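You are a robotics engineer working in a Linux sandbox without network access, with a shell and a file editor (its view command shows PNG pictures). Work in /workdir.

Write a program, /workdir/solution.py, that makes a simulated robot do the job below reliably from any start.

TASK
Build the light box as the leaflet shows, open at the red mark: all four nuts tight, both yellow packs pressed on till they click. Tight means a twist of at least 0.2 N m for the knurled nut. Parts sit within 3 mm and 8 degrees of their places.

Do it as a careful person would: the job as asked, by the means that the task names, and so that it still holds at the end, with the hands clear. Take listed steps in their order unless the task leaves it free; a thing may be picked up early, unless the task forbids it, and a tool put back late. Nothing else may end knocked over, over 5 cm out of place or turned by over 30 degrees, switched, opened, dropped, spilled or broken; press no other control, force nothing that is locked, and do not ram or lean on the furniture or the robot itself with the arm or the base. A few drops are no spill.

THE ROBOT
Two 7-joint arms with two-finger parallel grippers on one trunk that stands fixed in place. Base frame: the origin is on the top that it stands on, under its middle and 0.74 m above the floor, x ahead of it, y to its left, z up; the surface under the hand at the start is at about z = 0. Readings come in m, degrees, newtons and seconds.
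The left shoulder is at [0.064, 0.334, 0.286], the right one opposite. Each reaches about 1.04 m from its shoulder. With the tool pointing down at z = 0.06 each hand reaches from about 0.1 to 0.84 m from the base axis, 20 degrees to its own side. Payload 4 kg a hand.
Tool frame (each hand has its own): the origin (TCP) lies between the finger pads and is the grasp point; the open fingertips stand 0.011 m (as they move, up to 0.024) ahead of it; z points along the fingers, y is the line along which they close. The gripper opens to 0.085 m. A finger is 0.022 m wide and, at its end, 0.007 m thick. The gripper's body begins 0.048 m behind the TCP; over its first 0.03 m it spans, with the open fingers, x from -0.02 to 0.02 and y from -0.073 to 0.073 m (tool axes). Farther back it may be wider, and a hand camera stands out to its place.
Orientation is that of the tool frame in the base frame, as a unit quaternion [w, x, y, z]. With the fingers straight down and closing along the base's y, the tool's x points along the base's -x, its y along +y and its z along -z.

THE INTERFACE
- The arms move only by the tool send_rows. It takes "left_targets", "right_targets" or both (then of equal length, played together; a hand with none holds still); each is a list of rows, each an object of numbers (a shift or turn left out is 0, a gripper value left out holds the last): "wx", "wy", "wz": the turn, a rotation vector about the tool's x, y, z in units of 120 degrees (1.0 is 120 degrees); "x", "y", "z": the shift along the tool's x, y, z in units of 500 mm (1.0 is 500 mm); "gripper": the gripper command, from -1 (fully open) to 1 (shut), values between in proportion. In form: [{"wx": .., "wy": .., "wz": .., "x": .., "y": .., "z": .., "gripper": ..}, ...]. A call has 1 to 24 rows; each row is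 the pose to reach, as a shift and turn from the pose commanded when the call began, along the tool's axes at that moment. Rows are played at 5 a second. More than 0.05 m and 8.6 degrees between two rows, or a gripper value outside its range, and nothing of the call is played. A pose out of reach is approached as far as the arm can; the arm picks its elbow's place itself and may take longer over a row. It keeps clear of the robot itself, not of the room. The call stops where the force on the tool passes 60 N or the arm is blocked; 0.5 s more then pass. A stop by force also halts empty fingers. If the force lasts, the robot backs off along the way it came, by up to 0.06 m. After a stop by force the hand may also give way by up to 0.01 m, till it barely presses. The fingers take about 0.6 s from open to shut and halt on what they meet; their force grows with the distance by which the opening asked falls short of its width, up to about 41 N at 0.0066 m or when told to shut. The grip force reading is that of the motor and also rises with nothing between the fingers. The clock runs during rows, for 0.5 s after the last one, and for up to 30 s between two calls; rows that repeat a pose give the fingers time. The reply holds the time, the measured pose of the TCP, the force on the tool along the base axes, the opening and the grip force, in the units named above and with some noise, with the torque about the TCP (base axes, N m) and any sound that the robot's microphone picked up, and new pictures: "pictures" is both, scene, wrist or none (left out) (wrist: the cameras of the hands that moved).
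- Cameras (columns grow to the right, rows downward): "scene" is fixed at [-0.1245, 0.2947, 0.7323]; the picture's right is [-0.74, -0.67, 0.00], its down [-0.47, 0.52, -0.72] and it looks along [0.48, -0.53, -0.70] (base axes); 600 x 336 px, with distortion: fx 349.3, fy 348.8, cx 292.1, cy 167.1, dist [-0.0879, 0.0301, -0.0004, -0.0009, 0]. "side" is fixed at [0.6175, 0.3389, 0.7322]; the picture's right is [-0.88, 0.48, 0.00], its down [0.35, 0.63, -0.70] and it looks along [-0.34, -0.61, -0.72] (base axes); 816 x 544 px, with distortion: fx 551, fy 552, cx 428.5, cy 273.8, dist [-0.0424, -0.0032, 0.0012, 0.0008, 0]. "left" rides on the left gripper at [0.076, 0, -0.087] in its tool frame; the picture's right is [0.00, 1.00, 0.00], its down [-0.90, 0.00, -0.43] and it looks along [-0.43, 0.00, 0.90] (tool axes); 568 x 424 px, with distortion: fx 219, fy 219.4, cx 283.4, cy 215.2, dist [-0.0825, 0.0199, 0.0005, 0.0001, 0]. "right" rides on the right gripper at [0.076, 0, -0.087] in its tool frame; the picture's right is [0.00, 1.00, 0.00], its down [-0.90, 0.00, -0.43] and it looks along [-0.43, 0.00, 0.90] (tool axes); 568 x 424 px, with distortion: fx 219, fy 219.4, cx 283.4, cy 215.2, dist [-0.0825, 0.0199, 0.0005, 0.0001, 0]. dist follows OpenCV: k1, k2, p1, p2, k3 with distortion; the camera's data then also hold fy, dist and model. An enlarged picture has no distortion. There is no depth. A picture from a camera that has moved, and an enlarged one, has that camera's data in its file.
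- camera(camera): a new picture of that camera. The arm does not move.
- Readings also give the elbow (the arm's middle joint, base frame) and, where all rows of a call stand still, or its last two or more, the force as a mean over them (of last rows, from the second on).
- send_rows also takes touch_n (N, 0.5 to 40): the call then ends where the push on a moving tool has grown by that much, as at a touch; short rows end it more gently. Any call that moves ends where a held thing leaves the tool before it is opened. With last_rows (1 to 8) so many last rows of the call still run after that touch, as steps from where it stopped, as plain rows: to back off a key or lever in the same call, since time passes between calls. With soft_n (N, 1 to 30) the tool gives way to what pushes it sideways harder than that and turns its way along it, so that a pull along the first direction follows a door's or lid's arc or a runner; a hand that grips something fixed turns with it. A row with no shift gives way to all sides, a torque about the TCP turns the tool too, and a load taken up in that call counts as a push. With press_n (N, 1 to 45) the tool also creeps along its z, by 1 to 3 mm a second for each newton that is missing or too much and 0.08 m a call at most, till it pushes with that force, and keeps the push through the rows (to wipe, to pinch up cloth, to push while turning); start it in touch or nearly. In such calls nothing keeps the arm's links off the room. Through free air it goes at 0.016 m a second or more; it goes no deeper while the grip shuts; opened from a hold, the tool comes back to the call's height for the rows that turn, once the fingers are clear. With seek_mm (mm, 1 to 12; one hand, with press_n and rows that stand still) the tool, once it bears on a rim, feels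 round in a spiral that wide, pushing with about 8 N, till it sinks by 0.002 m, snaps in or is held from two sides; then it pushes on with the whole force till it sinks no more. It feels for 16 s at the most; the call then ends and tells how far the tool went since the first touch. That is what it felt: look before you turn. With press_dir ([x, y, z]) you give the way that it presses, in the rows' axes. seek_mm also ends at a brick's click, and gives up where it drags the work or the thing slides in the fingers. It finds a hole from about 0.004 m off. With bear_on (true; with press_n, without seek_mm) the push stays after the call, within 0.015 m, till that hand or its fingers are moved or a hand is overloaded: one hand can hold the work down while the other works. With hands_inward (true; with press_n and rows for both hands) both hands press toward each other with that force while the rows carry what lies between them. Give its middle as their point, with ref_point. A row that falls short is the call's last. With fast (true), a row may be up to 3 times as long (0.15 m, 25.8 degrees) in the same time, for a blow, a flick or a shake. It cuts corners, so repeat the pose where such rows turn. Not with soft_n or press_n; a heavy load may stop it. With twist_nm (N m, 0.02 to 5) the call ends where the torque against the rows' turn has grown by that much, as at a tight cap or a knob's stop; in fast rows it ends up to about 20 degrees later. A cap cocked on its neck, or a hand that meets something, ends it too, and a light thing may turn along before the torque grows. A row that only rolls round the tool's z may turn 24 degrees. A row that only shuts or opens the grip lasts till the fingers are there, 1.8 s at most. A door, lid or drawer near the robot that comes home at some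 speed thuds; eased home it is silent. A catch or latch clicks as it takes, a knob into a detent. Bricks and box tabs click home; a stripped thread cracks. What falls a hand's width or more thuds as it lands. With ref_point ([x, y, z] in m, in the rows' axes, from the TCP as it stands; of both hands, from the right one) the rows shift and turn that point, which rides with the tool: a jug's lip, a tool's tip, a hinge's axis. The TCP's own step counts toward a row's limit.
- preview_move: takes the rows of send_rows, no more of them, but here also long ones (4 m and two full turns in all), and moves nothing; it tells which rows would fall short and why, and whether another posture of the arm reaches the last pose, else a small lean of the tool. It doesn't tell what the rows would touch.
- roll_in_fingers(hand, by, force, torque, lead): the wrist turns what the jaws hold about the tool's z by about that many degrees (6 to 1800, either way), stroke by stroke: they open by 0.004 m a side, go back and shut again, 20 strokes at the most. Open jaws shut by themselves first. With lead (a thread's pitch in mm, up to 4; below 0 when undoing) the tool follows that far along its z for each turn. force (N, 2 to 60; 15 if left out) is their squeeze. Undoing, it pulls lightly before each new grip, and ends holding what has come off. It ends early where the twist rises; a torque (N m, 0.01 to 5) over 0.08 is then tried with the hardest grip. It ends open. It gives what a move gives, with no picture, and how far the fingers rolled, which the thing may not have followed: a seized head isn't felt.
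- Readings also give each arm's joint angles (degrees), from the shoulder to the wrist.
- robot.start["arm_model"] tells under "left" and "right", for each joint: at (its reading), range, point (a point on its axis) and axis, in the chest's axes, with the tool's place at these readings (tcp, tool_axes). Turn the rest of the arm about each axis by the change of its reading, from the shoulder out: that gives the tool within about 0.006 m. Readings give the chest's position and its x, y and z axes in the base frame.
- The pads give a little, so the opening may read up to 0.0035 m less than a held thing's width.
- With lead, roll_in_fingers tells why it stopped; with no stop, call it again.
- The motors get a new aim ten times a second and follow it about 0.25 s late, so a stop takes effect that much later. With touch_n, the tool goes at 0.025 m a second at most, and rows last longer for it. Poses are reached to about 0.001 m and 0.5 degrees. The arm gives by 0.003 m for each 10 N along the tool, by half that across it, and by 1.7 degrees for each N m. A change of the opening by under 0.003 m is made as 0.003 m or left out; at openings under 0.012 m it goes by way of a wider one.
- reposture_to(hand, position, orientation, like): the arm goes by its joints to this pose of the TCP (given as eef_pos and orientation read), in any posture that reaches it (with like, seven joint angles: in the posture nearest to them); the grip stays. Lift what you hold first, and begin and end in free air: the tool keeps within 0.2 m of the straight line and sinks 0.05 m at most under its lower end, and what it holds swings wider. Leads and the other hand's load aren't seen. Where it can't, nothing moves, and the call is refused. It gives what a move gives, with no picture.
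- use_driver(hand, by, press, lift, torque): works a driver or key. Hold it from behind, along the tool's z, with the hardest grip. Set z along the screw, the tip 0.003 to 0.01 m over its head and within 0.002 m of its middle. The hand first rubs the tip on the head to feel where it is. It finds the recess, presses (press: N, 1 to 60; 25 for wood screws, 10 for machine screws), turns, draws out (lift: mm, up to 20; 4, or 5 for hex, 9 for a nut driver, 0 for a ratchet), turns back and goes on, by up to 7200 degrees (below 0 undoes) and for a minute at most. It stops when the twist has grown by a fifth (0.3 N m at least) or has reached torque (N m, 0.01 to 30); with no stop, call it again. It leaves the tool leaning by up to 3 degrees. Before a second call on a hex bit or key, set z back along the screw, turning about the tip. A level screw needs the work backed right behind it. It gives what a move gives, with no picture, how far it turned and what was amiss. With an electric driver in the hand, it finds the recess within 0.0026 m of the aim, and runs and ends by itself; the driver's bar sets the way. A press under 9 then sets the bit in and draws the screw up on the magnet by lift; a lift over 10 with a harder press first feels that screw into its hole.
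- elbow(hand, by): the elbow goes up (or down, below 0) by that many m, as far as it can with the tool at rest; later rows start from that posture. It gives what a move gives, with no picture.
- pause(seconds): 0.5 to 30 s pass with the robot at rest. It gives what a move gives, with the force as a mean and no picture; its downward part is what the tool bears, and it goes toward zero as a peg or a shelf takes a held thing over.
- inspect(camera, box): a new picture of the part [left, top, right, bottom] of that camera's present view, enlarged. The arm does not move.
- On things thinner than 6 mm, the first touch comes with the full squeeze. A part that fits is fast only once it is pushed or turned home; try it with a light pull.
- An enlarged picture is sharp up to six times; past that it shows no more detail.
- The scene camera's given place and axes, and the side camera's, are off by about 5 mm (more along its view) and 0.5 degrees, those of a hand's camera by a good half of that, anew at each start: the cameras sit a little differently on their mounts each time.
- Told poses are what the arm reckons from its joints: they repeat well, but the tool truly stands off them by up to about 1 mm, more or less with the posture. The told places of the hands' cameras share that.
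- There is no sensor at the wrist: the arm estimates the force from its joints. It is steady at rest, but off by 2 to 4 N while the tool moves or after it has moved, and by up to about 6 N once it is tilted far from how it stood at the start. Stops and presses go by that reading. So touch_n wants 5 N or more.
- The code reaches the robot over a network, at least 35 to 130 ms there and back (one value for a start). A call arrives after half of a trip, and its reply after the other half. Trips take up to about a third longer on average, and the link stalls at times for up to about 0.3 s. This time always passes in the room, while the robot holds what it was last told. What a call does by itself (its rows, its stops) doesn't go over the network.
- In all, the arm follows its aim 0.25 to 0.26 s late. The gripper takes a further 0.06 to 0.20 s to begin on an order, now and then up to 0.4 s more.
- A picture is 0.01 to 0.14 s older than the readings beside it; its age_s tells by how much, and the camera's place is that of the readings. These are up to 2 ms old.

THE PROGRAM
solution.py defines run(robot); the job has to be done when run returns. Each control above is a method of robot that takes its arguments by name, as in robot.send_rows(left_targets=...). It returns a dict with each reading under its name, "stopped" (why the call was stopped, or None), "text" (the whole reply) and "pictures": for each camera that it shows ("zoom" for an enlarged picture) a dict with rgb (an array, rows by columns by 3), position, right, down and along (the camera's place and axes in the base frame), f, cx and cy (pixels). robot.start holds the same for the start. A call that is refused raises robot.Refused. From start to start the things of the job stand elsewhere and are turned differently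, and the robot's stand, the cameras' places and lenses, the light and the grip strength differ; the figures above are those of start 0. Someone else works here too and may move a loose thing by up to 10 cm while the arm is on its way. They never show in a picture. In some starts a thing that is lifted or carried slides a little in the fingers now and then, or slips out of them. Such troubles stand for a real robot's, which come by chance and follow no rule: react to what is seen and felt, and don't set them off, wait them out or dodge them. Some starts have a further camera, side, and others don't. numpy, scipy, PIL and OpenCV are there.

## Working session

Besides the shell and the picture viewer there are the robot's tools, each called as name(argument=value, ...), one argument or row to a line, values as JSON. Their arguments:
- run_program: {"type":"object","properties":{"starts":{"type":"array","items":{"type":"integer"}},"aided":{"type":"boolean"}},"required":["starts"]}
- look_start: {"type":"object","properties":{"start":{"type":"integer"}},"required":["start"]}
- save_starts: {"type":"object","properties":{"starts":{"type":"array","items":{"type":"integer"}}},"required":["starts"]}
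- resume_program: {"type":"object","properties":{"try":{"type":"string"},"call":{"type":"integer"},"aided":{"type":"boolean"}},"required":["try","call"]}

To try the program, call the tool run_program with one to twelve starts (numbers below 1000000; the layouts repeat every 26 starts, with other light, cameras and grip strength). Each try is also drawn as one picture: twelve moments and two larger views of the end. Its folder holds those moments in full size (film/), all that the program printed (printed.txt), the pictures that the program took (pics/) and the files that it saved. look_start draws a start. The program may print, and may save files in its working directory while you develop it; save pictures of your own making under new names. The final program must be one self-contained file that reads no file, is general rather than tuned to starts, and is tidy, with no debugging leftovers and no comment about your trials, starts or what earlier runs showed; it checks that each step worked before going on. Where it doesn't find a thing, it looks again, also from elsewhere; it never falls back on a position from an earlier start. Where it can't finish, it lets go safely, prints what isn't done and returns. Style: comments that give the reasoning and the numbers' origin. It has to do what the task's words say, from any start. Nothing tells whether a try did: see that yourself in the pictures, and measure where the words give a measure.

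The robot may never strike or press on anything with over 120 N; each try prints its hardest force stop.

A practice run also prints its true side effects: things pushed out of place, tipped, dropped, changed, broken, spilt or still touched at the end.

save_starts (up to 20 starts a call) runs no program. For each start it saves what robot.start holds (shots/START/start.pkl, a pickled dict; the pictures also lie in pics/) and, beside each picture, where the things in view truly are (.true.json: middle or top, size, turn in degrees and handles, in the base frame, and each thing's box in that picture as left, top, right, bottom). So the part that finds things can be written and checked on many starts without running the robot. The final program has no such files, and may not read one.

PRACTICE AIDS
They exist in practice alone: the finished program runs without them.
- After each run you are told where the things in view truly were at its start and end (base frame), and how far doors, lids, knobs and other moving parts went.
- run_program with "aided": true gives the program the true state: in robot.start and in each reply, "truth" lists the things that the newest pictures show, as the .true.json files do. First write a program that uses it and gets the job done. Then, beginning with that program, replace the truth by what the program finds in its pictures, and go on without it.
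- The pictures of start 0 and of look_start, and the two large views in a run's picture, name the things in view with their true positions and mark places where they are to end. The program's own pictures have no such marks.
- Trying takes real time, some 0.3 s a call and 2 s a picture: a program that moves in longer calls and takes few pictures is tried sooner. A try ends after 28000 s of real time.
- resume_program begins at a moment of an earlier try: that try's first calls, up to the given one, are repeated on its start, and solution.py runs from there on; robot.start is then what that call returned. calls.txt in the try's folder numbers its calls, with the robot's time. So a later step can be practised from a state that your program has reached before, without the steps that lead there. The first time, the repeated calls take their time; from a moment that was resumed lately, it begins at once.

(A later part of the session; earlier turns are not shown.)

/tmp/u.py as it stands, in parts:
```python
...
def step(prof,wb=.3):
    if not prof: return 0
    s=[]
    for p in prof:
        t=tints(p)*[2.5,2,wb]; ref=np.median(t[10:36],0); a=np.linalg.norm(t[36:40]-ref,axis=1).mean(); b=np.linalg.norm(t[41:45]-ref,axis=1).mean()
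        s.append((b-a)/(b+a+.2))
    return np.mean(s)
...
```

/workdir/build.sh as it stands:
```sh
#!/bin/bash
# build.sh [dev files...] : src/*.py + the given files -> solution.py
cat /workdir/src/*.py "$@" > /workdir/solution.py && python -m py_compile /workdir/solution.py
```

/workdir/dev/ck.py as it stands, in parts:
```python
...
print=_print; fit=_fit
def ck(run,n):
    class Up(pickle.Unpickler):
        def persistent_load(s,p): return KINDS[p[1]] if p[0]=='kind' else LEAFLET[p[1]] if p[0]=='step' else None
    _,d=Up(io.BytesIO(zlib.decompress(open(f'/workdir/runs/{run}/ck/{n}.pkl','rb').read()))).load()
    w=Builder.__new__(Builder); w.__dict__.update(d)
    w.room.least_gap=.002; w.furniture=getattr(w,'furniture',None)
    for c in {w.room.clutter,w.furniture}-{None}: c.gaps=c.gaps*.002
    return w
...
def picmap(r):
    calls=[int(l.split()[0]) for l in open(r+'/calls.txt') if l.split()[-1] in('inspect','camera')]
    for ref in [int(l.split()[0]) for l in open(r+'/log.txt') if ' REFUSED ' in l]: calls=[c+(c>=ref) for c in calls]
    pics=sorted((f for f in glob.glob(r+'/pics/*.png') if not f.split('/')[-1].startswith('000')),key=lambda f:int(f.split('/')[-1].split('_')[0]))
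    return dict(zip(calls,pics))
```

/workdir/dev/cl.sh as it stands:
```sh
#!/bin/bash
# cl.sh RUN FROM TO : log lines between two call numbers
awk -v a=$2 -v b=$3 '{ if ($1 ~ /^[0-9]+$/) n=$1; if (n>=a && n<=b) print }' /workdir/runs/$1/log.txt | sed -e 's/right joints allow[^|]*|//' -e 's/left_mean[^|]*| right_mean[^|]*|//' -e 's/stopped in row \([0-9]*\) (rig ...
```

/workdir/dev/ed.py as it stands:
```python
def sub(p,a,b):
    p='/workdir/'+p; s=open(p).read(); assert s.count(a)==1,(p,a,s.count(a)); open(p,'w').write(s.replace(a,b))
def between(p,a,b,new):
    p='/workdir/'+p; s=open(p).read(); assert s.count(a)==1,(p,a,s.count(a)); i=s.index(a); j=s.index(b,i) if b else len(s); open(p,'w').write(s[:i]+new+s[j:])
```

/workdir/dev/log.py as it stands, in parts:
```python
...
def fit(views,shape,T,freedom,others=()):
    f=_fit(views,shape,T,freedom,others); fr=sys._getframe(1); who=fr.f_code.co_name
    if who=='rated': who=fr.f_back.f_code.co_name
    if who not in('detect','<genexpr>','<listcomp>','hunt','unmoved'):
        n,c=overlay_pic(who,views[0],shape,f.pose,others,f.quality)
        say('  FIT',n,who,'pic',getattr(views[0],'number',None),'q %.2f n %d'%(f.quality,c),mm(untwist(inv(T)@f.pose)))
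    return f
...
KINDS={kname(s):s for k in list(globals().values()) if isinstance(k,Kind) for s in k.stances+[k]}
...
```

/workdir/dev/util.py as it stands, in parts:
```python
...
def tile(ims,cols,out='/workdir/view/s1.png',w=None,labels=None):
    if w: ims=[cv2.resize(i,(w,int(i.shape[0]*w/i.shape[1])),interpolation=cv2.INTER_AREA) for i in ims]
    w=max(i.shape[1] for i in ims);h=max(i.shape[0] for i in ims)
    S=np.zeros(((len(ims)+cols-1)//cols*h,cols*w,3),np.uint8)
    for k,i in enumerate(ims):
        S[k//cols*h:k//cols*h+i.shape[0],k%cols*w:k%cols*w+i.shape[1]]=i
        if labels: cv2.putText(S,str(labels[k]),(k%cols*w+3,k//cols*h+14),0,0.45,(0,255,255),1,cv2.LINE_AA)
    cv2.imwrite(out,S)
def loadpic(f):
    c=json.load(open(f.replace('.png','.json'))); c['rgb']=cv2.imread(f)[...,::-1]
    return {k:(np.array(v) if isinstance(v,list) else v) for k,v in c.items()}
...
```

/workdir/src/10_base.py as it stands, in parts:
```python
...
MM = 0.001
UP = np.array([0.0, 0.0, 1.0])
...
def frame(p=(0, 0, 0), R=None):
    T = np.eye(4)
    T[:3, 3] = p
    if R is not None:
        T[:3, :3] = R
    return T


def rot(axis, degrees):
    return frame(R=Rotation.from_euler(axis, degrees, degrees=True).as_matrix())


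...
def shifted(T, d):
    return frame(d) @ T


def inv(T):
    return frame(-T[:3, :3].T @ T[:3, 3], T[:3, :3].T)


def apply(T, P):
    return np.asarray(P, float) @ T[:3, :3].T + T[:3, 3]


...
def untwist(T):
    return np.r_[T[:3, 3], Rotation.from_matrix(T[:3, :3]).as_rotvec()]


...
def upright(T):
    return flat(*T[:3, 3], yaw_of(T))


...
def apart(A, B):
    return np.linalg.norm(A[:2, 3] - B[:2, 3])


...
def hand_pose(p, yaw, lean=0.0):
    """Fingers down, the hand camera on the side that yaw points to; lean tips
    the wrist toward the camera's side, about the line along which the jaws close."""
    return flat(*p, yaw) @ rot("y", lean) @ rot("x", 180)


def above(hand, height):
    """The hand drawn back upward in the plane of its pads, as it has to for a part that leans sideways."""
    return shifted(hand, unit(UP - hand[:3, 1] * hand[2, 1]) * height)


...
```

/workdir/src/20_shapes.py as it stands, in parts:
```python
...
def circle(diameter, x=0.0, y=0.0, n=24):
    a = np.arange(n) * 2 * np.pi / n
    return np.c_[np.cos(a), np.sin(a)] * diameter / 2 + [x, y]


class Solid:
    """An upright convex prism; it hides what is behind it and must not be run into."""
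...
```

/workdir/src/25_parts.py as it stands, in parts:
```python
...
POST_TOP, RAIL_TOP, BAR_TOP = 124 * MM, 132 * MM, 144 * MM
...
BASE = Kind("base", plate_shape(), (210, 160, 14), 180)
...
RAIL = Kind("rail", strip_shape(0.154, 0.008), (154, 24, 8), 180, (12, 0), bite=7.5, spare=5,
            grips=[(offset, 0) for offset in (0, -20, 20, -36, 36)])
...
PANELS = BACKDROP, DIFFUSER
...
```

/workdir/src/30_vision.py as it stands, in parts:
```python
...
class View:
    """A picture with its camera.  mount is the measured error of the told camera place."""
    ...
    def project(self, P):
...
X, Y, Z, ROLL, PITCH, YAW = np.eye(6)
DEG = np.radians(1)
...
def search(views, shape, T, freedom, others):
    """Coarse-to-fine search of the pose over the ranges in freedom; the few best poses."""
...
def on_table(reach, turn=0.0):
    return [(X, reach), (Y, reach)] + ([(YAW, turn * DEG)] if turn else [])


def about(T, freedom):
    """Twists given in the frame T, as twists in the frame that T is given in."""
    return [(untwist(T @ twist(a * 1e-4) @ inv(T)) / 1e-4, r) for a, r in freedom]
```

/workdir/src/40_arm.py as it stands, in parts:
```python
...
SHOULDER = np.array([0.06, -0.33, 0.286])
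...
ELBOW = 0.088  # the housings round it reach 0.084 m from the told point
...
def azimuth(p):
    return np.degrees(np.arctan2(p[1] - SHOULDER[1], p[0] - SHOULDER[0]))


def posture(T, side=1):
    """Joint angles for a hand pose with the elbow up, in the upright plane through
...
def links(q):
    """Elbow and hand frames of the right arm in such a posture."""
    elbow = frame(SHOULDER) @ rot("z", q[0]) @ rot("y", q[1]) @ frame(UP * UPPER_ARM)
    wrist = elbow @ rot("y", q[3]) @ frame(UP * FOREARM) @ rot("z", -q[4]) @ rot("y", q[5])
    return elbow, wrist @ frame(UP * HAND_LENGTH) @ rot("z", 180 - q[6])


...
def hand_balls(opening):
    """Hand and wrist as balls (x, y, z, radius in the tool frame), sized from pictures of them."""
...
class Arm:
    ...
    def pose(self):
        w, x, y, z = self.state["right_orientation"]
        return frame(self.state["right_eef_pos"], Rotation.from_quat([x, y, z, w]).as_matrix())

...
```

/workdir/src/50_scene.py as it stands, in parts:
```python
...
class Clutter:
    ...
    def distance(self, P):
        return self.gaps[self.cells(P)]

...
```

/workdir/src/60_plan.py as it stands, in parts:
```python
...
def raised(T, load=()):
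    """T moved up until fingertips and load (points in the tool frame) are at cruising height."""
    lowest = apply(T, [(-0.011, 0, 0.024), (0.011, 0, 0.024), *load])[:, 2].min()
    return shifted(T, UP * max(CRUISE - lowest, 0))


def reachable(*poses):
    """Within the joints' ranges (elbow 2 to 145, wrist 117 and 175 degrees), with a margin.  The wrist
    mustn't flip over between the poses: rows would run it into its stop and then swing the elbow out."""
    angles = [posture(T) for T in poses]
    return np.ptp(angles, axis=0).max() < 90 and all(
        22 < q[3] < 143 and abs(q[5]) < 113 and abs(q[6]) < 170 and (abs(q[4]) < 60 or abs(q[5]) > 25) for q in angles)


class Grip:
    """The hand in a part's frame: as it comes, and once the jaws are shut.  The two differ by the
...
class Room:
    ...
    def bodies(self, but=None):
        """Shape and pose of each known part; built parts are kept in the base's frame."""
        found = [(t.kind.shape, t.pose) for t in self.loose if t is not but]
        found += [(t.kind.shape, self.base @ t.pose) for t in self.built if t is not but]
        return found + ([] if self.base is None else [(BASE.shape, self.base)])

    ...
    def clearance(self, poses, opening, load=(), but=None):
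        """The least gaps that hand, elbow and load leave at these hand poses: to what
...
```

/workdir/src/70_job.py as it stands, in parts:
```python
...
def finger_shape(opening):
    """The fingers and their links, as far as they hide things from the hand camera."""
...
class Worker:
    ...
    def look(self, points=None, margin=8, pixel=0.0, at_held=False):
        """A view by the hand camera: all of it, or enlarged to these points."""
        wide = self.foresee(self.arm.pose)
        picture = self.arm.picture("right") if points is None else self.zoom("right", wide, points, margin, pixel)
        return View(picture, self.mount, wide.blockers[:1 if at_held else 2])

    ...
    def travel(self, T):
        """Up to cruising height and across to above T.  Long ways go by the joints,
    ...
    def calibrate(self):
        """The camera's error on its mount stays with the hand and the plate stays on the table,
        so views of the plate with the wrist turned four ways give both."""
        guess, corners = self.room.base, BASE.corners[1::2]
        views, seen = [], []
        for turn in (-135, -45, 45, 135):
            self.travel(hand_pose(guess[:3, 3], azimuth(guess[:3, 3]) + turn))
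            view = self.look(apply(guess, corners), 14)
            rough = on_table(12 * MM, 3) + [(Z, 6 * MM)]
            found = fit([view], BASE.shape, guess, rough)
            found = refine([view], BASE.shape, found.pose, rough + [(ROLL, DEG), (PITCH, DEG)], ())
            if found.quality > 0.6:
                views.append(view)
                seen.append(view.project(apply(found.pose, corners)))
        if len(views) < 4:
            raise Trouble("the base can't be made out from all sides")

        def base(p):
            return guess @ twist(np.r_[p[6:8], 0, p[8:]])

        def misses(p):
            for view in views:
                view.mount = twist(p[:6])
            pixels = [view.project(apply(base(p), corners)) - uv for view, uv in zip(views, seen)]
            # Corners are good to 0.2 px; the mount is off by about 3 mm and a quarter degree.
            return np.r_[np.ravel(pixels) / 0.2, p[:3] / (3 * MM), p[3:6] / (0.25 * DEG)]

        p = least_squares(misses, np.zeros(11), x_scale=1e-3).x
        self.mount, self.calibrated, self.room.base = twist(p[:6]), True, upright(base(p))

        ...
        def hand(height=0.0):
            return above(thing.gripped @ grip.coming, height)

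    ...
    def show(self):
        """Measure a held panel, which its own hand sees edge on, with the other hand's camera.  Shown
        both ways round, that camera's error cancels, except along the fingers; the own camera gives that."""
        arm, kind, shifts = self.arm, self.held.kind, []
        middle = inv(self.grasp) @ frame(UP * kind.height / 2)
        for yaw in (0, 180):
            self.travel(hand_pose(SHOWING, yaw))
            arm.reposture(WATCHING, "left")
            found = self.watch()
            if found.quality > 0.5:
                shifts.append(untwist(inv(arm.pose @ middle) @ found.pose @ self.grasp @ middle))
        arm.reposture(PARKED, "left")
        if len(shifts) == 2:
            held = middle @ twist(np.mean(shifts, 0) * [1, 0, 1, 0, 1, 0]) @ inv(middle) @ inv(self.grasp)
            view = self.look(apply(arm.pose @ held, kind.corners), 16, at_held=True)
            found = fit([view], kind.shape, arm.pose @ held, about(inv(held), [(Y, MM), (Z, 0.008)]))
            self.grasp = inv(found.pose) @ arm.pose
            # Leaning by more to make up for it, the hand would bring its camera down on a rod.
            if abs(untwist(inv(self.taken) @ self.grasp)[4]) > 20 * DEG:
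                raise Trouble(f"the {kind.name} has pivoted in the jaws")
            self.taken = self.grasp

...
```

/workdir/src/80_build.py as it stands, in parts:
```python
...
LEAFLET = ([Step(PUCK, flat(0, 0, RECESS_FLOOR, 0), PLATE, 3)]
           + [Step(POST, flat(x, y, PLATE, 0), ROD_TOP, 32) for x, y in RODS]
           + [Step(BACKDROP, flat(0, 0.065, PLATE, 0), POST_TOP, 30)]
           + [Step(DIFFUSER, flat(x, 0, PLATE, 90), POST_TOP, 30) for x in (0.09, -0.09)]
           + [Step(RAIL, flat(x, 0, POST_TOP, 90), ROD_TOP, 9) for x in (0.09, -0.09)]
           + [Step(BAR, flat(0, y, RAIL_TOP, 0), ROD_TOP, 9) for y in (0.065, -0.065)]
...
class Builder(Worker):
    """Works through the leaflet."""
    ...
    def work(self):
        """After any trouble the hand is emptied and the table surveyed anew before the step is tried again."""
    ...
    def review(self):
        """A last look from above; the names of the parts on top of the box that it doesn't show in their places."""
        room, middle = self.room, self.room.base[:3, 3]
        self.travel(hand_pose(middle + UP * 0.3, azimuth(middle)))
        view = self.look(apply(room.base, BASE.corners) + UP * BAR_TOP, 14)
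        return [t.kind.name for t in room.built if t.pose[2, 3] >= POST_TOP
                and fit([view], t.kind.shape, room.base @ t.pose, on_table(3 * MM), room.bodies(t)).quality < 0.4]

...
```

View /workdir/view/s1.png

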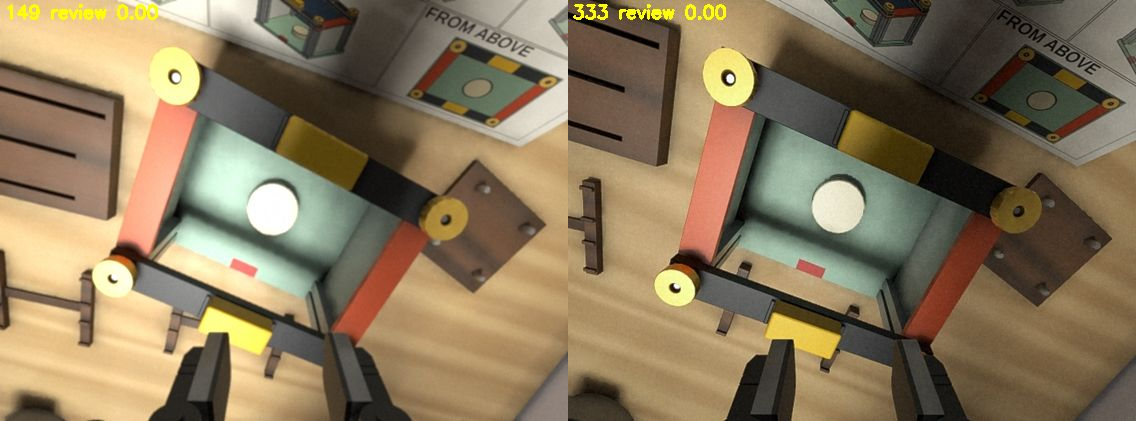

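```bash
cd /workdir && python - <<'E'
exec(open('/workdir/dev/ed.py').read())
between('src/80_build.py','    def review(self):','    def leave','''    def review(self):
        """The names of the parts on top of the box that a last look doesn't show in their places."""
        room, middle = self.room, self.room.base[:3, 3]
        unseen = [t for t in room.built if t.pose[2, 3] >= POST_TOP]
        # A finger may hide a part, so look again with the wrist turned.
        for turn in (0, 45, -45):
            if unseen:
                self.travel(hand_pose(middle + UP * 0.3, azimuth(middle) + turn))
                view = self.look(apply(room.base, BASE.corners) + UP * BAR_TOP, 14)
                unseen = [t for t in unseen
                          if fit([view], t.kind.shape, room.base @ t.pose, on_table(3 * MM), room.bodies(t)).quality < 0.4]
        return [t.kind.name for t in unseen]

''')
E
./build.sh dev/log.py; grep -n "PLAN rail\|TAKE rail\|RELAY\|PRINT\|CHECKPOINT.*rail" runs/045_start44/log.txt | cut -c1-150; echo; dev/cl.sh 045_start45 338 348 150; dev/cl.sh 045_start48 474 484 150; cat src/60_plan.py
```

```text
293:CHECKPOINT 240 STEP 8 rail
294:  PLAN rail (212.5 184.2 16.0) cost 0.5
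295:  PLAN rail (160.0 203.2 16.0) cost inf
296:TAKE rail [212.5 184.2 12.0 70.1°] lean -0 at (0.0 0.0 24.4) turn 0 0
325:CHECKPOINT 264 STEP 9 rail
326:  PLAN rail (160.0 203.2 16.0) cost inf
327:  PLAN rail (160.0 203.2 16.0) cost inf
328:RELAY rail rail inf False
329:PRINT rail: the hand can't get at the rail
339:CHECKPOINT 279 STEP 9 rail
340:  PLAN rail (160.0 203.2 16.0) cost inf
341:  PLAN rail (160.0 203.2 16.0) cost inf
342:RELAY rail rail inf False
343:PRINT rail: the hand can't get at the rail
353:CHECKPOINT 294 STEP 9 rail
354:  PLAN rail (160.0 203.2 16.0) cost inf
355:  PLAN rail (160.0 203.2 16.0) cost inf
356:RELAY rail rail inf False
357:PRINT rail: the hand can't get at the rail
366:CHECKPOINT 308 STEP 9 rail
367:  PLAN rail (160.0 203.2 16.0) cost 20.5
368:  PLAN rail (160.0 203.2 16.0) cost 20.0
369:RELAY rail rail 16.5029 False
370:TAKE rail [160.0 203.2 12.0 70.2°] lean -0 at (20.0 0.0 24.4) turn 0 0
706:RELAY pack pack inf True
755:PRINT the light box is built

338 send 1 grip 0.11 t 599.5 p 358.3 -30.6 219.3 F [0.0, -0.5, -0.1] w 37.9 0.0  
339 repo 0  t 602.5 p 343.9 -294.1 219.2 F [0.5, 0.5, 0.2] w 37.9 0.1  
  FIT 91 measure pic 340 q 0.96 n 112 (-0.5 -0.6 0.0 0.0 0.0 0.0)
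341 send 1  t 603.4 p 343.7 -294.8 218.9 F [0.2, 0.5, 0.2] w 37.9 0.1  
342 send 8 touch_n=12 t 610.0 p 343.3 -294.8 69.6 F [-0.4, 0.0, 1.8] w 37.9 0.1  
  FIT 92 measure pic 343 q 0.41 n 112 (1.2 -1.1 0.0 0.0 0.0 0.0)
344 send 3 touch_n=8 t 611.6 p 344.7 -295.3 44.9 F [-0.9, 0.2, 1.0] w 37.9 0.0  
345 send 5 touch_n=8 t 613.2 p 345.1 -295.5 26.6 F [-0.8, 0.0, 2.0] w 37.9 0.1  
346 send 1 grip 1.00 t 614.2 p 345.1 -295.5 26.6 F [-0.9, -0.1, 1.8] w 0.0 28.4  
347 send 1 grip 0.11 t 615.4 p 345.2 -295.5 26.6 F [-0.8, 0.0, 1.8] w 37.9 0.0  
PRINT nut: the jaws didn't close on the nut
348 repo 0  t 616.3 p 345.2 -295.5 26.6 F [-1.0, 0.0, 1.9] w 37.9 0.0  
474 send 1 grip 0.20 t 1563.0 p 499.8 63.2 218.9 F [0.7, -0.9, -0.1] w 33.9 0.1  
475 repo 0  t 1566.5 p 332.0 -180.0 220.7 F [0.5, 1.5, 0.5] w 33.9 0.1  
  FIT 124 measure pic 476 q 0.98 n 96 (-0.1 -0.8 0.0 0.0 0.0 -0.0)
477 send 1  t 1567.3 p 331.0 -180.4 220.4 F [0.7, 1.5, 0.6] w 33.9 0.0  
478 send 8 touch_n=12 t 1573.7 p 330.6 -180.2 75.3 F [0.5, -0.1, 1.4] w 33.9 0.1  
  FIT 125 measure pic 479 q 0.98 n 96 (-0.1 0.0 0.0 0.0 0.0 -0.4)
480 send 3 touch_n=8 t 1575.3 p 330.7 -180.3 50.4 F [0.2, -0.8, 1.9] w 33.9 0.0  
481 send 5 touch_n=8 t 1576.9 p 330.6 -179.6 31.4 F [1.2, 0.2, 1.1] w 33.9 0.0  
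482 send 1 grip 1.00 t 1578.0 p 330.7 -179.7 31.4 F [1.2, 0.2, 1.2] w 0.0 30.6  
483 send 1 grip 0.20 t 1579.2 p 330.7 -179.7 31.4 F [1.3, 0.2, 1.1] w 33.9 0.1  
PRINT pack: the jaws didn't close on the pack
484 repo 0  t 1580.3 p 330.7 -179.7 31.4 F [1.2, 0.2, 1.1] w 33.9 0.1  


# ---------------------------------------------------------------- planning

CRUISE = 0.195  # hand and load cross the table above this: 35 mm over the finished box


def raised(T, load=()):
    """T moved up until fingertips and load (points in the tool frame) are at cruising height."""
    lowest = apply(T, [(-0.011, 0, 0.024), (0.011, 0, 0.024), *load])[:, 2].min()
    return shifted(T, UP * max(CRUISE - lowest, 0))


def reachable(*poses):
    """Within the joints' ranges (elbow 2 to 145, wrist 117 and 175 degrees), with a margin.  The wrist
    mustn't flip over between the poses: rows would run it into its stop and then swing the elbow out."""
    angles = [posture(T) for T in poses]
    return np.ptp(angles, axis=0).max() < 90 and all(
        22 < q[3] < 143 and abs(q[5]) < 113 and abs(q[6]) < 170 and (abs(q[4]) < 60 or abs(q[5]) > 25) for q in angles)


class Grip:
    """The hand in a part's frame: as it comes, and once the jaws are shut.  The two differ by the
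    skew and the roll, through which the closing jaws turn a part on the table or right one that leans."""

    def __init__(self, kind, lean=0, offset=0, turn=0, roll=0, skew=0):
        self.span = kind.length if turn % 180 else kind.width
        a, r, s = np.radians(np.abs([lean, roll, skew]))
        # The hand leans about a point 8 mm behind the fingertips, which goes
        # up so that the corners of the 22 mm wide fingers come no lower.
        pads = hand_pose(UP * (kind.height - kind.bite + (8 * np.cos(a) + 11 * np.sin(a)) * MM), 0, lean)
        hand, middle = pads @ frame([0, 0, 8 * MM - tips_ahead(self.span)]), frame(UP * kind.height / 2)
        skewed, self.shut = (rot("z", turn) @ flat(offset * MM, 0, 0, angle) @ hand for angle in (skew, 0))
        self.coming = middle @ rot("x", roll) @ inv(middle) @ skewed
        self.opening = (self.span / np.cos(s) + (22 * MM / np.cos(a) + kind.bite * np.tan(a)) * np.tan(s)
                        + kind.height * np.sin(r) + 2 * kind.spare)
        self.load = apply(inv(self.shut), kind.corners)
        balls = hand_balls(self.opening)
        self.fits = self.opening <= OPEN and (kind.body.distance(apply(self.coming, balls[:, :3])) > balls[:, 3] + MM).all()


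class Room:
    """What the arm must not run into."""

    def __init__(self):
        # The robot's own parts: the right arm's column with the 8 mm that the hand stays off it, the left arm, the mast.
        self.fixed = [Solid(circle(0.121, *SHOULDER[:2], n=12), 0, 0.34),
                      Solid(circle(0.15, SHOULDER[0], -SHOULDER[1], n=12), 0, 0.8),
                      Solid(circle(0.15, 0.03, 0, n=12), 0, 0.12),
                      Solid(circle(0.11, -0.02, 0, n=12), 0, 0.8)]
        self.wall, self.clutter, self.base, self.least_gap = -np.inf, None, None, 2 * MM
        # bumps are the hand's poses at which a grip has failed.
        self.loose, self.built, self.bumps = [], [], []

    def bodies(self, but=None):
        """Shape and pose of each known part; built parts are kept in the base's frame."""
        found = [(t.kind.shape, t.pose) for t in self.loose if t is not but]
        found += [(t.kind.shape, self.base @ t.pose) for t in self.built if t is not but]
        return found + ([] if self.base is None else [(BASE.shape, self.base)])

    def box(self):
        """The base with what is built on it, as one coarse shape."""
        shape = plate_shape()
        for t in self.built:
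            outline, z = t.kind.outline @ t.pose[:2, :2].T + t.pose[:2, 3], t.pose[2, 3]
            shape.block(outline, z, z + t.kind.height, 8 * MM)
        return shape

    def clearance(self, poses, opening, load=(), but=None):
        """The least gaps that hand, elbow and load leave at these hand poses: to what
        is known for sure, and to the clutter, which may be smaller than it seems."""
        balls = np.vstack([hand_balls(opening)] + [(*p, 0) for p in load])
        P = np.vstack([np.vstack([apply(T, balls[:, :3]), links(posture(T))[0][:3, 3]]) for T in poses])
        radius = np.tile(np.r_[balls[:, 3], ELBOW], len(poses))
        # Only fingers and load may come close to the table.
        gap = np.minimum(P[:, 2] + 0.02 * (radius < 5 * MM), P[:, 1] - self.wall)
        for solid in self.fixed:
            gap = np.minimum(gap, solid.distance(P))
        low = P[:, 2] - radius < CRUISE
        for shape, T in self.bodies(but):
            Q = apply(inv(T), P[low])
            for solid in shape.solids:
                gap[low] = np.minimum(gap[low], solid.distance(Q))
        near = P[:, 2] < 0.45
        return (gap - radius).min(), (self.clutter.distance(P[near]) - radius[near]).min() if self.clutter else 1

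    def handiest(self, poses, hand, opening, thing, load, swung=False):
        """Of these poses of a thing, the one where the hand (given in its
        frame) can best come straight down.  Returns a cost and that pose."""
        best = np.inf, None
        for S in poses:
            low = S @ hand
            high, q = raised(low, load), np.abs(posture(low))
            # Prefer the fingers upright, the wrist near the middle of its range, and the arm not swung round behind its column.
            slant = np.degrees(np.arccos(np.clip(-low[2, 2], -1, 1)))
            cost = slant / 16 + q[6] / 100 + max(q[0] - 80, 0) / 10
            cost += 7 * sum(np.abs(low - T).max() < 0.3 and apart(low, T) < 0.015 for T in self.bumps)
            if cost < best[0] and slant < 58 and reachable(low, high):
                way = [above(low, z) for z in np.arange(0, high[2, 3] - low[2, 3] + 0.02, 0.02)]
                gap, doubtful = self.clearance(way, opening, load if swung else (), but=thing)
                cost += max(np.interp(gap / MM, (-3, 2, 8, 15), (24, 6, 2, 0)),
                            np.interp(doubtful / MM, (-30, 0, 8, 15), (24, 8, 2, 0)))
                if cost < best[0] and gap > self.least_gap and doubtful > -30 * MM and reachable(*way[:-1]):
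                    best = cost, S
        return best

    def plan(self, thing, goals, stance, anyhow=False):
        """A grip that suits the thing and one of the goals, where it is to stand in this stance: its cost and (grip,
        pose to take it at, pose to put it at).  The hand leans only as far as reach, obstacles or tipping ask for."""
        best, kind = (np.inf, None), thing.kind
        tip = frame() if stance is kind else kind.tip
        sources = [thing.gripped @ rot("z", turn) for turn in range(0, 360, kind.symmetry)]
        goals = [T @ rot("z", turn) for T in goals for turn in range(0, 360, stance.symmetry)]
        # Just to be moved, a part may be held by its very end, and a long one turned or righted by the closing jaws.
        end = 6 if kind.round else kind.length / MM / 2 - 4
        grips = list(kind.grips) + [(end * k, 0) for k in (0.7, -0.7, 1, -1)] * (anyhow and stance is kind)
        slants = []
        if anyhow and kind.length > 2 * max(kind.width, kind.height):
            slants += [(0, skew) for skew in (15, -15, 30, -30, 45, -45) if thing.pose[2, 3] < 5 * MM]
            slants += [(roll, 0) for roll in (thing.roll, -thing.roll) if abs(roll) > 4]
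        choices = [(rank * 0.7 + abs(roll + skew) / 8, lean, offset, turn, roll, skew) for lean in range(-54, 49, 6)
                   for rank, (offset, turn) in enumerate(grips) for roll, skew in [(0, 0)] + slants * (turn % 180 == 0)]
        for cost, *choice in sorted(choices, key=lambda choice: choice[0] + abs(choice[1]) / 8):
            if cost + abs(choice[0]) / 16 >= best[0]:
                continue
            grip = Grip(kind, *choice)
            if grip.fits and (tip @ grip.shut)[2, 2] < -0.5:
                taking, source = self.handiest(sources, grip.coming, grip.opening, thing, grip.load, choice[-1] != 0)
                if cost + taking < best[0]:
                    putting, target = self.handiest(goals, tip @ grip.shut, grip.opening, thing, grip.load)
                    if cost + taking + putting < best[0]:
                        best = cost + taking + putting, (grip, source, target)
        return best

    def free_spots(self, thing, stance, count=10):
        """Poses on bare table from which an upright hand can take a thing again, at count
        places that lie some way apart; those at a handy distance from the shoulder come first."""
        grip, bodies = Grip(stance), self.bodies(thing)
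        line = np.outer(np.linspace(-0.5, 0.5, 9), [max(stance.length - stance.width, 0), 0, 0]) + UP * 0.013
        places, spots, room = TABLE[60:270:5, ::5].reshape(-1, 3), [], stance.width / 2 + 0.022
        places = places[(self.clutter.bare_table(places) > room) & (places[:, 1] > self.wall + 0.09)]
        rank = np.abs(np.linalg.norm(places[:, :2] - SHOULDER[:2], axis=1) - 0.33)

        def free(T):
            P = apply(T, line)
            return (P[:, 1].min() > self.wall + 0.09 and self.clutter.bare_table(P).min() > room
                    and all(solid.distance(apply(inv(S), P)).min() > room for shape, S in bodies for solid in shape.solids)
                    and self.handiest([T, T @ rot("z", 180)], grip.coming, grip.opening, thing, grip.load)[0] < 5)

        for p in places[np.argsort(rank + 0.2 * np.linalg.norm(places - thing.middle, axis=1))]:
            if count and all(np.linalg.norm(p - T[:3, 3]) > 0.05 for T in spots):
                # A long part fits only at a few angles.
                turns = range(0, stance.symmetry, 15 if stance.length > 0.15 else 45)
                turned = list(filter(free, (flat(*p, azimuth(p) + turn) for turn in turns)))
                spots, count = spots + turned, count - bool(turned)
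        return spots

    def way_is_clear(self, A, B, opening, load):
        a, b = posture(A), posture(B)
        poses = [links(a + (b - a) * t)[1] for t in np.linspace(0, 1, 19)]
        ends = np.minimum(np.array(self.clearance([A, B], opening, load)) - MM, [12 * MM, 0])
        return all(self.clearance(poses, opening, load) >= ends)

    def route(self, A, B, opening, load):
        """The fewest stops that bring the hand from A to B.  Detours lead over the middle of the work place,
        where the wrist has room to turn, or past the wall with the upper arm upright or leaning back."""
        a, b = posture(A), posture(B)
        if self.way_is_clear(A, B, opening, load):
            return [B]
        stops = [raised(links([heading, upper, 0, fore - upper, 0, 180 - fore, turn])[1], load)
                 for heading in (20, a[0], b[0]) for upper, fore in ((8, 115), (0, 120), (-15, 118)) for turn in (a[6], b[6])]
        stops = [T for T in stops if reachable(T) and min(self.clearance([T], opening, load)) > 12 * MM]
        ways = [[A]]
        for way in ways:
            for T in [T for T in stops if self.way_is_clear(way[-1], T, opening, load)]:
                if self.way_is_clear(T, B, opening, load):
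                    return way[1:] + [T, B]
                stops = [S for S in stops if S is not T]
                ways.append(way + [T])
        raise Trouble("the arm found no free way")
```

```bash
cd /workdir && export OMP_NUM_THREADS=1; grep -h "PLAN rail (1[56]" runs/0{34,37,41}_start18/log.txt | head; grep -n "def hand_balls" -A16 src/40_arm.py; cat > /tmp/t.py <<'E'
exec(open('/workdir/dev/ck.py').read()); say=lambda *a:None
for run,c in (('045_start44',264),('045_start44',308)):
    w=ck(run,c); room=w.room; t=[t for t in room.loose if t.kind is RAIL][0]
    for off in (0,20,-20,36,-36,70,-70):
      for turn in (0,180):
        g=Grip(RAIL,0,off); low=t.pose@rot('z',turn)@g.coming; high=raised(low,g.load)
        way=[above(low,z) for z in np.arange(0,high[2,3]-low[2,3]+.02,.02)]
        print(off,turn,reachable(low,high),np.round(np.array(room.clearance(way,g.opening,(),but=t))*1e3,1),np.round(posture(low)[[0,3,6]]),end=' | ')
      print()
    print('wall',room.wall)
E
python /tmp/t.py
```

```text
  PLAN rail (159.3 202.3 16.0) cost 6.7
  PLAN rail (159.3 202.3 16.0) cost 6.8
  PLAN rail (159.1 202.1 16.0) cost 7.1
  PLAN rail (159.1 202.1 16.0) cost 7.3
  PLAN rail (159.2 201.9 16.0) cost inf
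  PLAN rail (159.2 201.9 16.0) cost inf
  PLAN rail (159.2 201.9 16.0) cost inf
  PLAN rail (159.2 201.9 16.0) cost inf
  PLAN rail (159.2 201.9 16.0) cost inf
  PLAN rail (159.2 201.9 16.0) cost inf
46:def hand_balls(opening):
47-    """Hand and wrist as balls (x, y, z, radius in the tool frame), sized from pictures of them."""
48-    h, t = opening / 2 / MM, tips_ahead(opening) / MM
49-    half = [(x, h + 3.5, t - z, 4) for x in (-7, 0, 7) for z in (4, 12, 22, 32)]
50-    half += [(x, h + y, t - z, 9) for x in (-6, 6) for y, z in ((10, 42), (20, 54))]
51-    half += [(0, 50 + h / 4, -55, 14), (0, 50 + h / 4, -78, 14), (0, 30, -62, 21)]
52-    half += [(-42, 8, -112, 24), (55, 25, -175, 30)]
53-    axis = [(0, 0, -z, 42) for z in (92, 120, 150)] + [(0, 0, -z, 50) for z in (190, 230, 270)] + [(0, 0, -310, 76)]
54-    return np.array(half + [(x, -y, z, r) for x, y, z, r in half] + axis + [(52, 0, -112, 18), (82, 0, -98, 23)]) * MM
55-
56-
57-class Dropped(Trouble):
58-    """The held part has left the jaws."""
59-
60-
61-class Refused(Trouble):
62-    """The robot wouldn't carry out a call; nothing has moved."""
0 0 True [-2.6 42. ] [79. 85. -9.] | 0 180 False [-2.6 42. ] [ 79.  85. 171.] | 
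20 0 True [-1.5 34. ] [79. 80. -9.] | 20 180 False [-3.7 56. ] [ 80.  90. 170.] | 
-20 0 True [-3.7 54. ] [ 80.  90. -10.] | -20 180 False [-1.5 34. ] [ 79.  80. 171.] | 
36 0 True [-3.4 30. ] [79. 76. -9.] | 36 180 False [-4.7 62. ] [ 80.  93. 170.] | 
-36 0 True [-4.7 58. ] [ 80.  93. -10.] | -36 180 False [-3.4 30. ] [ 79.  76. 171.] | 
70 0 True [-13.2  24. ] [78. 67. -8.] | 70 180 True [-6.8 57. ] [ 81. 100. 169.] | 
-70 0 True [-6.8 76. ] [ 81. 100. -11.] | -70 180 False [-13.2  24. ] [ 78.  67. 172.] | 
wall -0.44399999999999995
0 0 True [-2.6 14. ] [79. 85. -9.] | 0 180 False [-2.6 14. ] [ 79.  85. 171.] | 
20 0 True [-1.5 14. ] [79. 80. -9.] | 20 180 False [-3.7 14. ] [ 80.  90. 170.] | 
-20 0 True [-3.7 14. ] [ 80.  90. -10.] | -20 180 False [-1.5 14. ] [ 79.  80. 171.] | 
36 0 True [-3.4 12. ] [79. 76. -9.] | 36 180 False [-4.7 14. ] [ 80.  93. 170.] | 
-36 0 True [-4.7 14. ] [ 80.  93. -10.] | -36 180 False [-3.4 12. ] [ 79.  76. 171.] | 
70 0 True [-13.2  18. ] [78. 67. -8.] | 70 180 True [-6.8 22. ] [ 81. 100. 169.] | 
-70 0 True [-6.8 22. ] [ 81. 100. -11.] | -70 180 False [-13.2  18. ] [ 78.  67. 172.] | 
wall -0.44399999999999995
```

```bash
cd /workdir && export OMP_NUM_THREADS=1; grep -n "ELBOW" src/40_arm.py; cat > /tmp/t.py <<'E'
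exec(open('/workdir/dev/ck.py').read()); say=lambda *a:None
w=ck('045_start44',264); room=w.room; t=[t for t in room.loose if t.kind is RAIL][0]
g=Grip(RAIL,0,0); low=t.pose@g.coming; high=raised(low,g.load)
for T in (low,high):
    balls=hand_balls(g.opening); P=np.vstack([apply(T,balls[:,:3]),links(posture(T))[0][:3,3]]); r=np.r_[balls[:,3],ELBOW]
    for s in room.fixed: d=s.distance(P)-r; print(round(d.min()*1e3,1),d.argmin(),len(P)-1,P[d.argmin()].round(3),end=' | ')
    print()
ims=[]
for f in ['start0/pics/000_side.png','start0/pics/000_scene.png']+sorted(glob.glob('runs/045_start4[34]/pics/000_s*.png')):
    v=View(loadpic(f)); im=np.ascontiguousarray(np.uint8(v.rgb[...,::-1]))
    for z in np.arange(0,.81,.1):
        Q=np.c_[circle(.11,-.02,0,n=24),[z]*24]
        if (apply(inv(v.pose),Q)[:,2]>.02).all(): cv2.polylines(im,[np.int32(v.project(Q))],True,(0,255,0) if z<.45 else (0,0,255),1)
    ims.append(im)
tile(ims[:4],2,w=600)
E
python /tmp/t.py
```

```text
8:ELBOW = 0.088  # the housings round it reach 0.084 m from the told point
252.6 51 51 [ 0.12 -0.02  0.56] | 11.9 41 51 [0.15 0.26 0.21] | 101.0 40 51 [0.14 0.17 0.15] | -2.6 51 51 [ 0.12 -0.02  0.56] | 
254.9 51 51 [ 0.1  -0.09  0.63] | 11.9 41 51 [0.15 0.26 0.39] | 168.0 21 51 [0.14 0.2  0.2 ] | 10.8 51 51 [ 0.1  -0.09  0.63] | 
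```

View /workdir/view/s1.png

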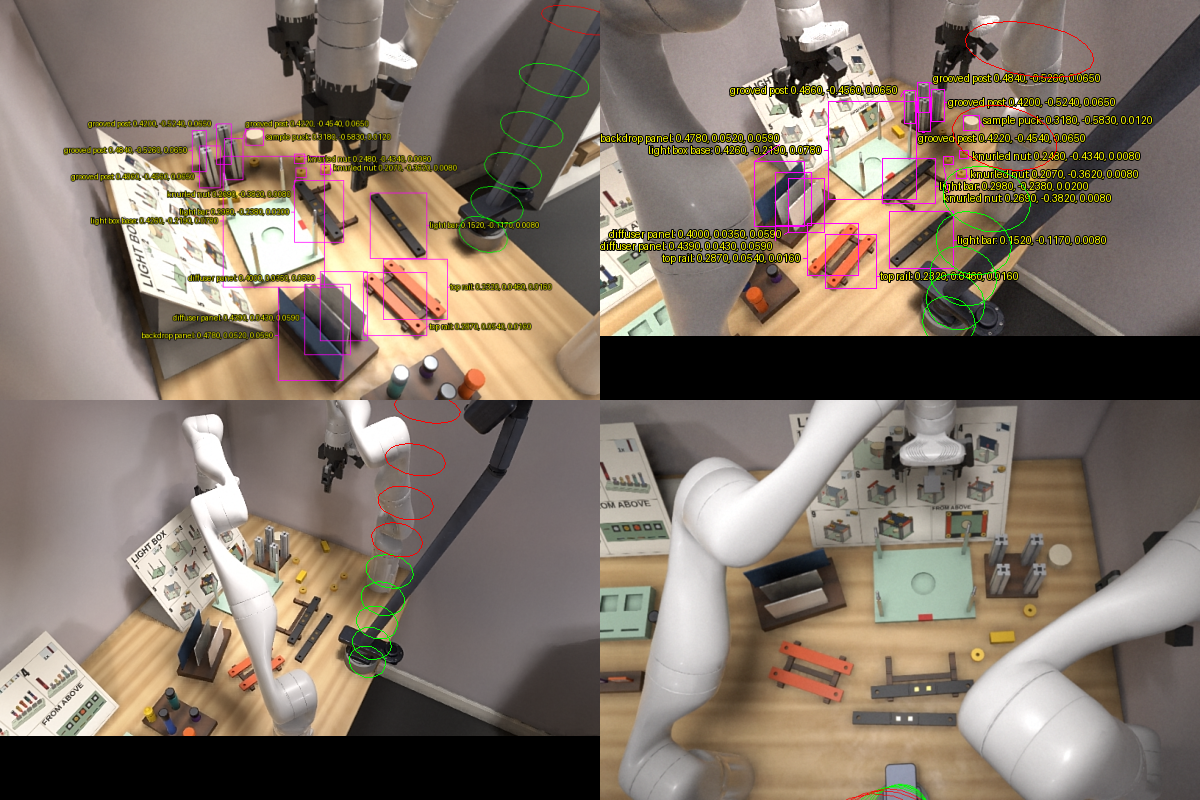

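```bash
cd /workdir && export OMP_NUM_THREADS=1; python - <<'E'
exec(open('/workdir/dev/ed.py').read())
between('src/60_plan.py',"        # The robot's own parts:",'        self.wall, self.clutter','''        # The robot's own parts: the right arm's column with the 8 mm that the hand
        # stays off it, the left arm, and in three steps the mast, which leans back.
        self.fixed = [Solid(circle(width, x, y, n=12), 0, top) for width, x, y, top in (
            (0.121, *SHOULDER[:2], 0.34), (0.15, SHOULDER[0], -SHOULDER[1], 0.8),
            (0.15, 0.03, 0, 0.12), (0.11, -0.02, 0, 0.4), (0.11, -0.06, 0, 0.8))]
''')
E
./build.sh dev/log.py; cat > /tmp/t.py <<'E'
exec(open('/workdir/dev/ck.py').read()); say=lambda *a:None
import re
# offline: the rough search on the left camera's wide pictures
for r in sorted(glob.glob('runs/045_start4[0356]')+glob.glob('runs/037_start21')+glob.glob('runs/040_start[46]')+glob.glob('runs/041_start1[34]')):
    L=open(r+'/log.txt').read().split('\n'); pm=picmap(r); out=[]
    for i,l in enumerate(L):
        if ' show pic' not in l: continue
        n=int(re.search(r'pic (\d+)',l)[1])
        if n-1 not in pm or 'left' not in pm[n-1]: continue
        tk=[x for x in L[:i] if x.startswith('TAKE')][-1]; kind=KINDS[tk.split()[1]]
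        lean=float(re.search(r'lean (\S+)',tk)[1]); at=np.array([float(v) for v in re.search(r'at \((.*?)\)',tk)[1].split()])*MM
        grasp=hand_pose(at,0,lean); p=np.array([float(v) for v in re.search(r' p (\S+ \S+ \S+)',L[i-1])[1].split()])*MM
        yaw=180*(' show pic' in L[i-3]); hand=hand_pose(p,yaw)
        freedom = about(frame(UP * kind.height / 2), [(X, 0.015), (Y, 0.008), (Z, 0.015), (PITCH, 8 * DEG)])
        wide=View(loadpic(pm[n-1]),blockers=[(finger_shape(.003),hand)])
        fs=sorted((fit([wide],kind.shape,hand@rot('y',a)@inv(grasp),freedom) for a in range(-42,43,14)),key=lambda f:-f.quality)
        f=fit([View(loadpic(pm[n]),blockers=wide.blockers)],kind.shape,fs[0].pose,freedom)
        other=[g.quality for g in fs if apart(g.pose,fs[0].pose)>.005]
        out.append('%s old %s rough %.2f/%.2f fine %.2f piv %.0f;'%(kind.name[0],re.search(r'q (\S+)',l)[1],fs[0].quality,max(other),f.quality,np.degrees(untwist(inv(hand)@f.pose@grasp)[4])))
    print(r[5:],*out[:6])
E
python /tmp/t.py
```

```text
037_start21 b old 0.99 rough 0.99/0.49 fine 0.99 piv -0; b old 0.94 rough 0.99/0.51 fine 0.96 piv -0; b old 0.37 rough 0.99/0.53 fine 0.94 piv -21; b old 0.42 rough 0.99/0.55 fine 0.99 piv -21; b old 0.36 rough 0.99/0.51 fine 0.99 piv -27; b old 0.42 rough 0.99/0.52 fine 0.99 piv -27;
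040_start4 b old 0.99 rough 0.99/0.37 fine 0.99 piv 1; b old 0.99 rough 0.99/0.34 fine 0.99 piv -0; b old 0.98 rough 0.99/0.31 fine 0.98 piv 1; b old 0.99 rough 0.99/0.38 fine 0.99 piv -0; b old 0.99 rough 0.99/0.35 fine 0.98 piv 3; b old 0.99 rough 0.99/0.54 fine 0.99 piv 3;
040_start6
041_start13 d old 0.84 rough 0.81/0.32 fine 0.84 piv -3; d old 0.92 rough 0.90/0.34 fine 0.92 piv -3;
041_start14 b old 0.99 rough 0.99/0.43 fine 0.99 piv -0; b old 0.98 rough 0.99/0.53 fine 0.98 piv 0; b old 0.99 rough 0.99/0.45 fine 0.99 piv 4; b old 0.98 rough 0.99/0.46 fine 0.98 piv 4; d old 0.91 rough 0.88/0.38 fine 0.92 piv 0; d old 0.90 rough 0.78/0.41 fine 0.94 piv 0;
045_start40 d old 0.95 rough 0.97/0.34 fine 0.97 piv -0; d old 0.99 rough 0.95/0.38 fine 0.99 piv 0; d old 0.99 rough 0.95/0.46 fine 0.91 piv -0; d old 0.98 rough 0.95/0.95 fine 0.95 piv 0;
045_start43 b old 0.06 rough 0.99/0.39 fine 0.99 piv -35; b old 0.09 rough 0.99/0.30 fine 0.99 piv -36; b old 0.09 rough 0.99/0.36 fine 0.99 piv -40; b old 0.07 rough 0.99/0.32 fine 0.99 piv -40; b old 0.04 rough 0.99/0.27 fine 0.99 piv -40; b old 0.06 rough 0.99/0.45 fine 0.99 piv -41;
045_start45 b old 0.92 rough 0.99/0.28 fine 0.93 piv -0; b old 0.97 rough 0.99/0.26 fine 0.97 piv -0;
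045_start46 b old 0.99 rough 0.99/0.39 fine 0.99 piv 1; b old 0.99 rough 0.99/0.34 fine 0.99 piv 4; d old 0.97 rough 0.84/0.21 fine 0.97 piv 0; d old 0.93 rough 0.82/0.18 fine 0.94 piv -0; d old 0.96 rough 0.99/0.23 fine 0.95 piv 0; d old 0.92 rough 0.84/0.27 fine 0.85 piv -0;
```

```bash
cd /workdir && python - <<'E'
exec(open('/workdir/dev/ed.py').read())
sub('src/70_job.py','''            if found.quality > 0.5:
                shifts.append''','''            if found.quality > 0.6:
                shifts.append''')
E
cat > dev/x20.py <<'E'

# panels only; the first lowering of each is put off along the panel
class Done(BaseException): pass
SEENP=set(); RNG=np.random.default_rng(int(time.time()*1e3)%100000)
_lower=Builder.lower
def lower(w,step,seat):
    if step.kind in PANELS and step not in SEENP:
        SEENP.add(step); dx=RNG.choice([-1,1])*RNG.uniform(5,14)*MM
        print('inject',step.kind.name,round(dx*1e3)); seat=shifted(seat,upright(seat)[:3,0]*dx)
    return _lower(w,step,seat)
Builder.lower=lower
_build=Builder.build
def build(w,step):
    if LEAFLET.index(step)==10: raise Done
    _build(w,step)
Builder.build=build
def main(w):
    try: w.work()
    except Done: pass
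E
./build.sh dev/log.py dev/x20.py
```

```text
(no output)
```

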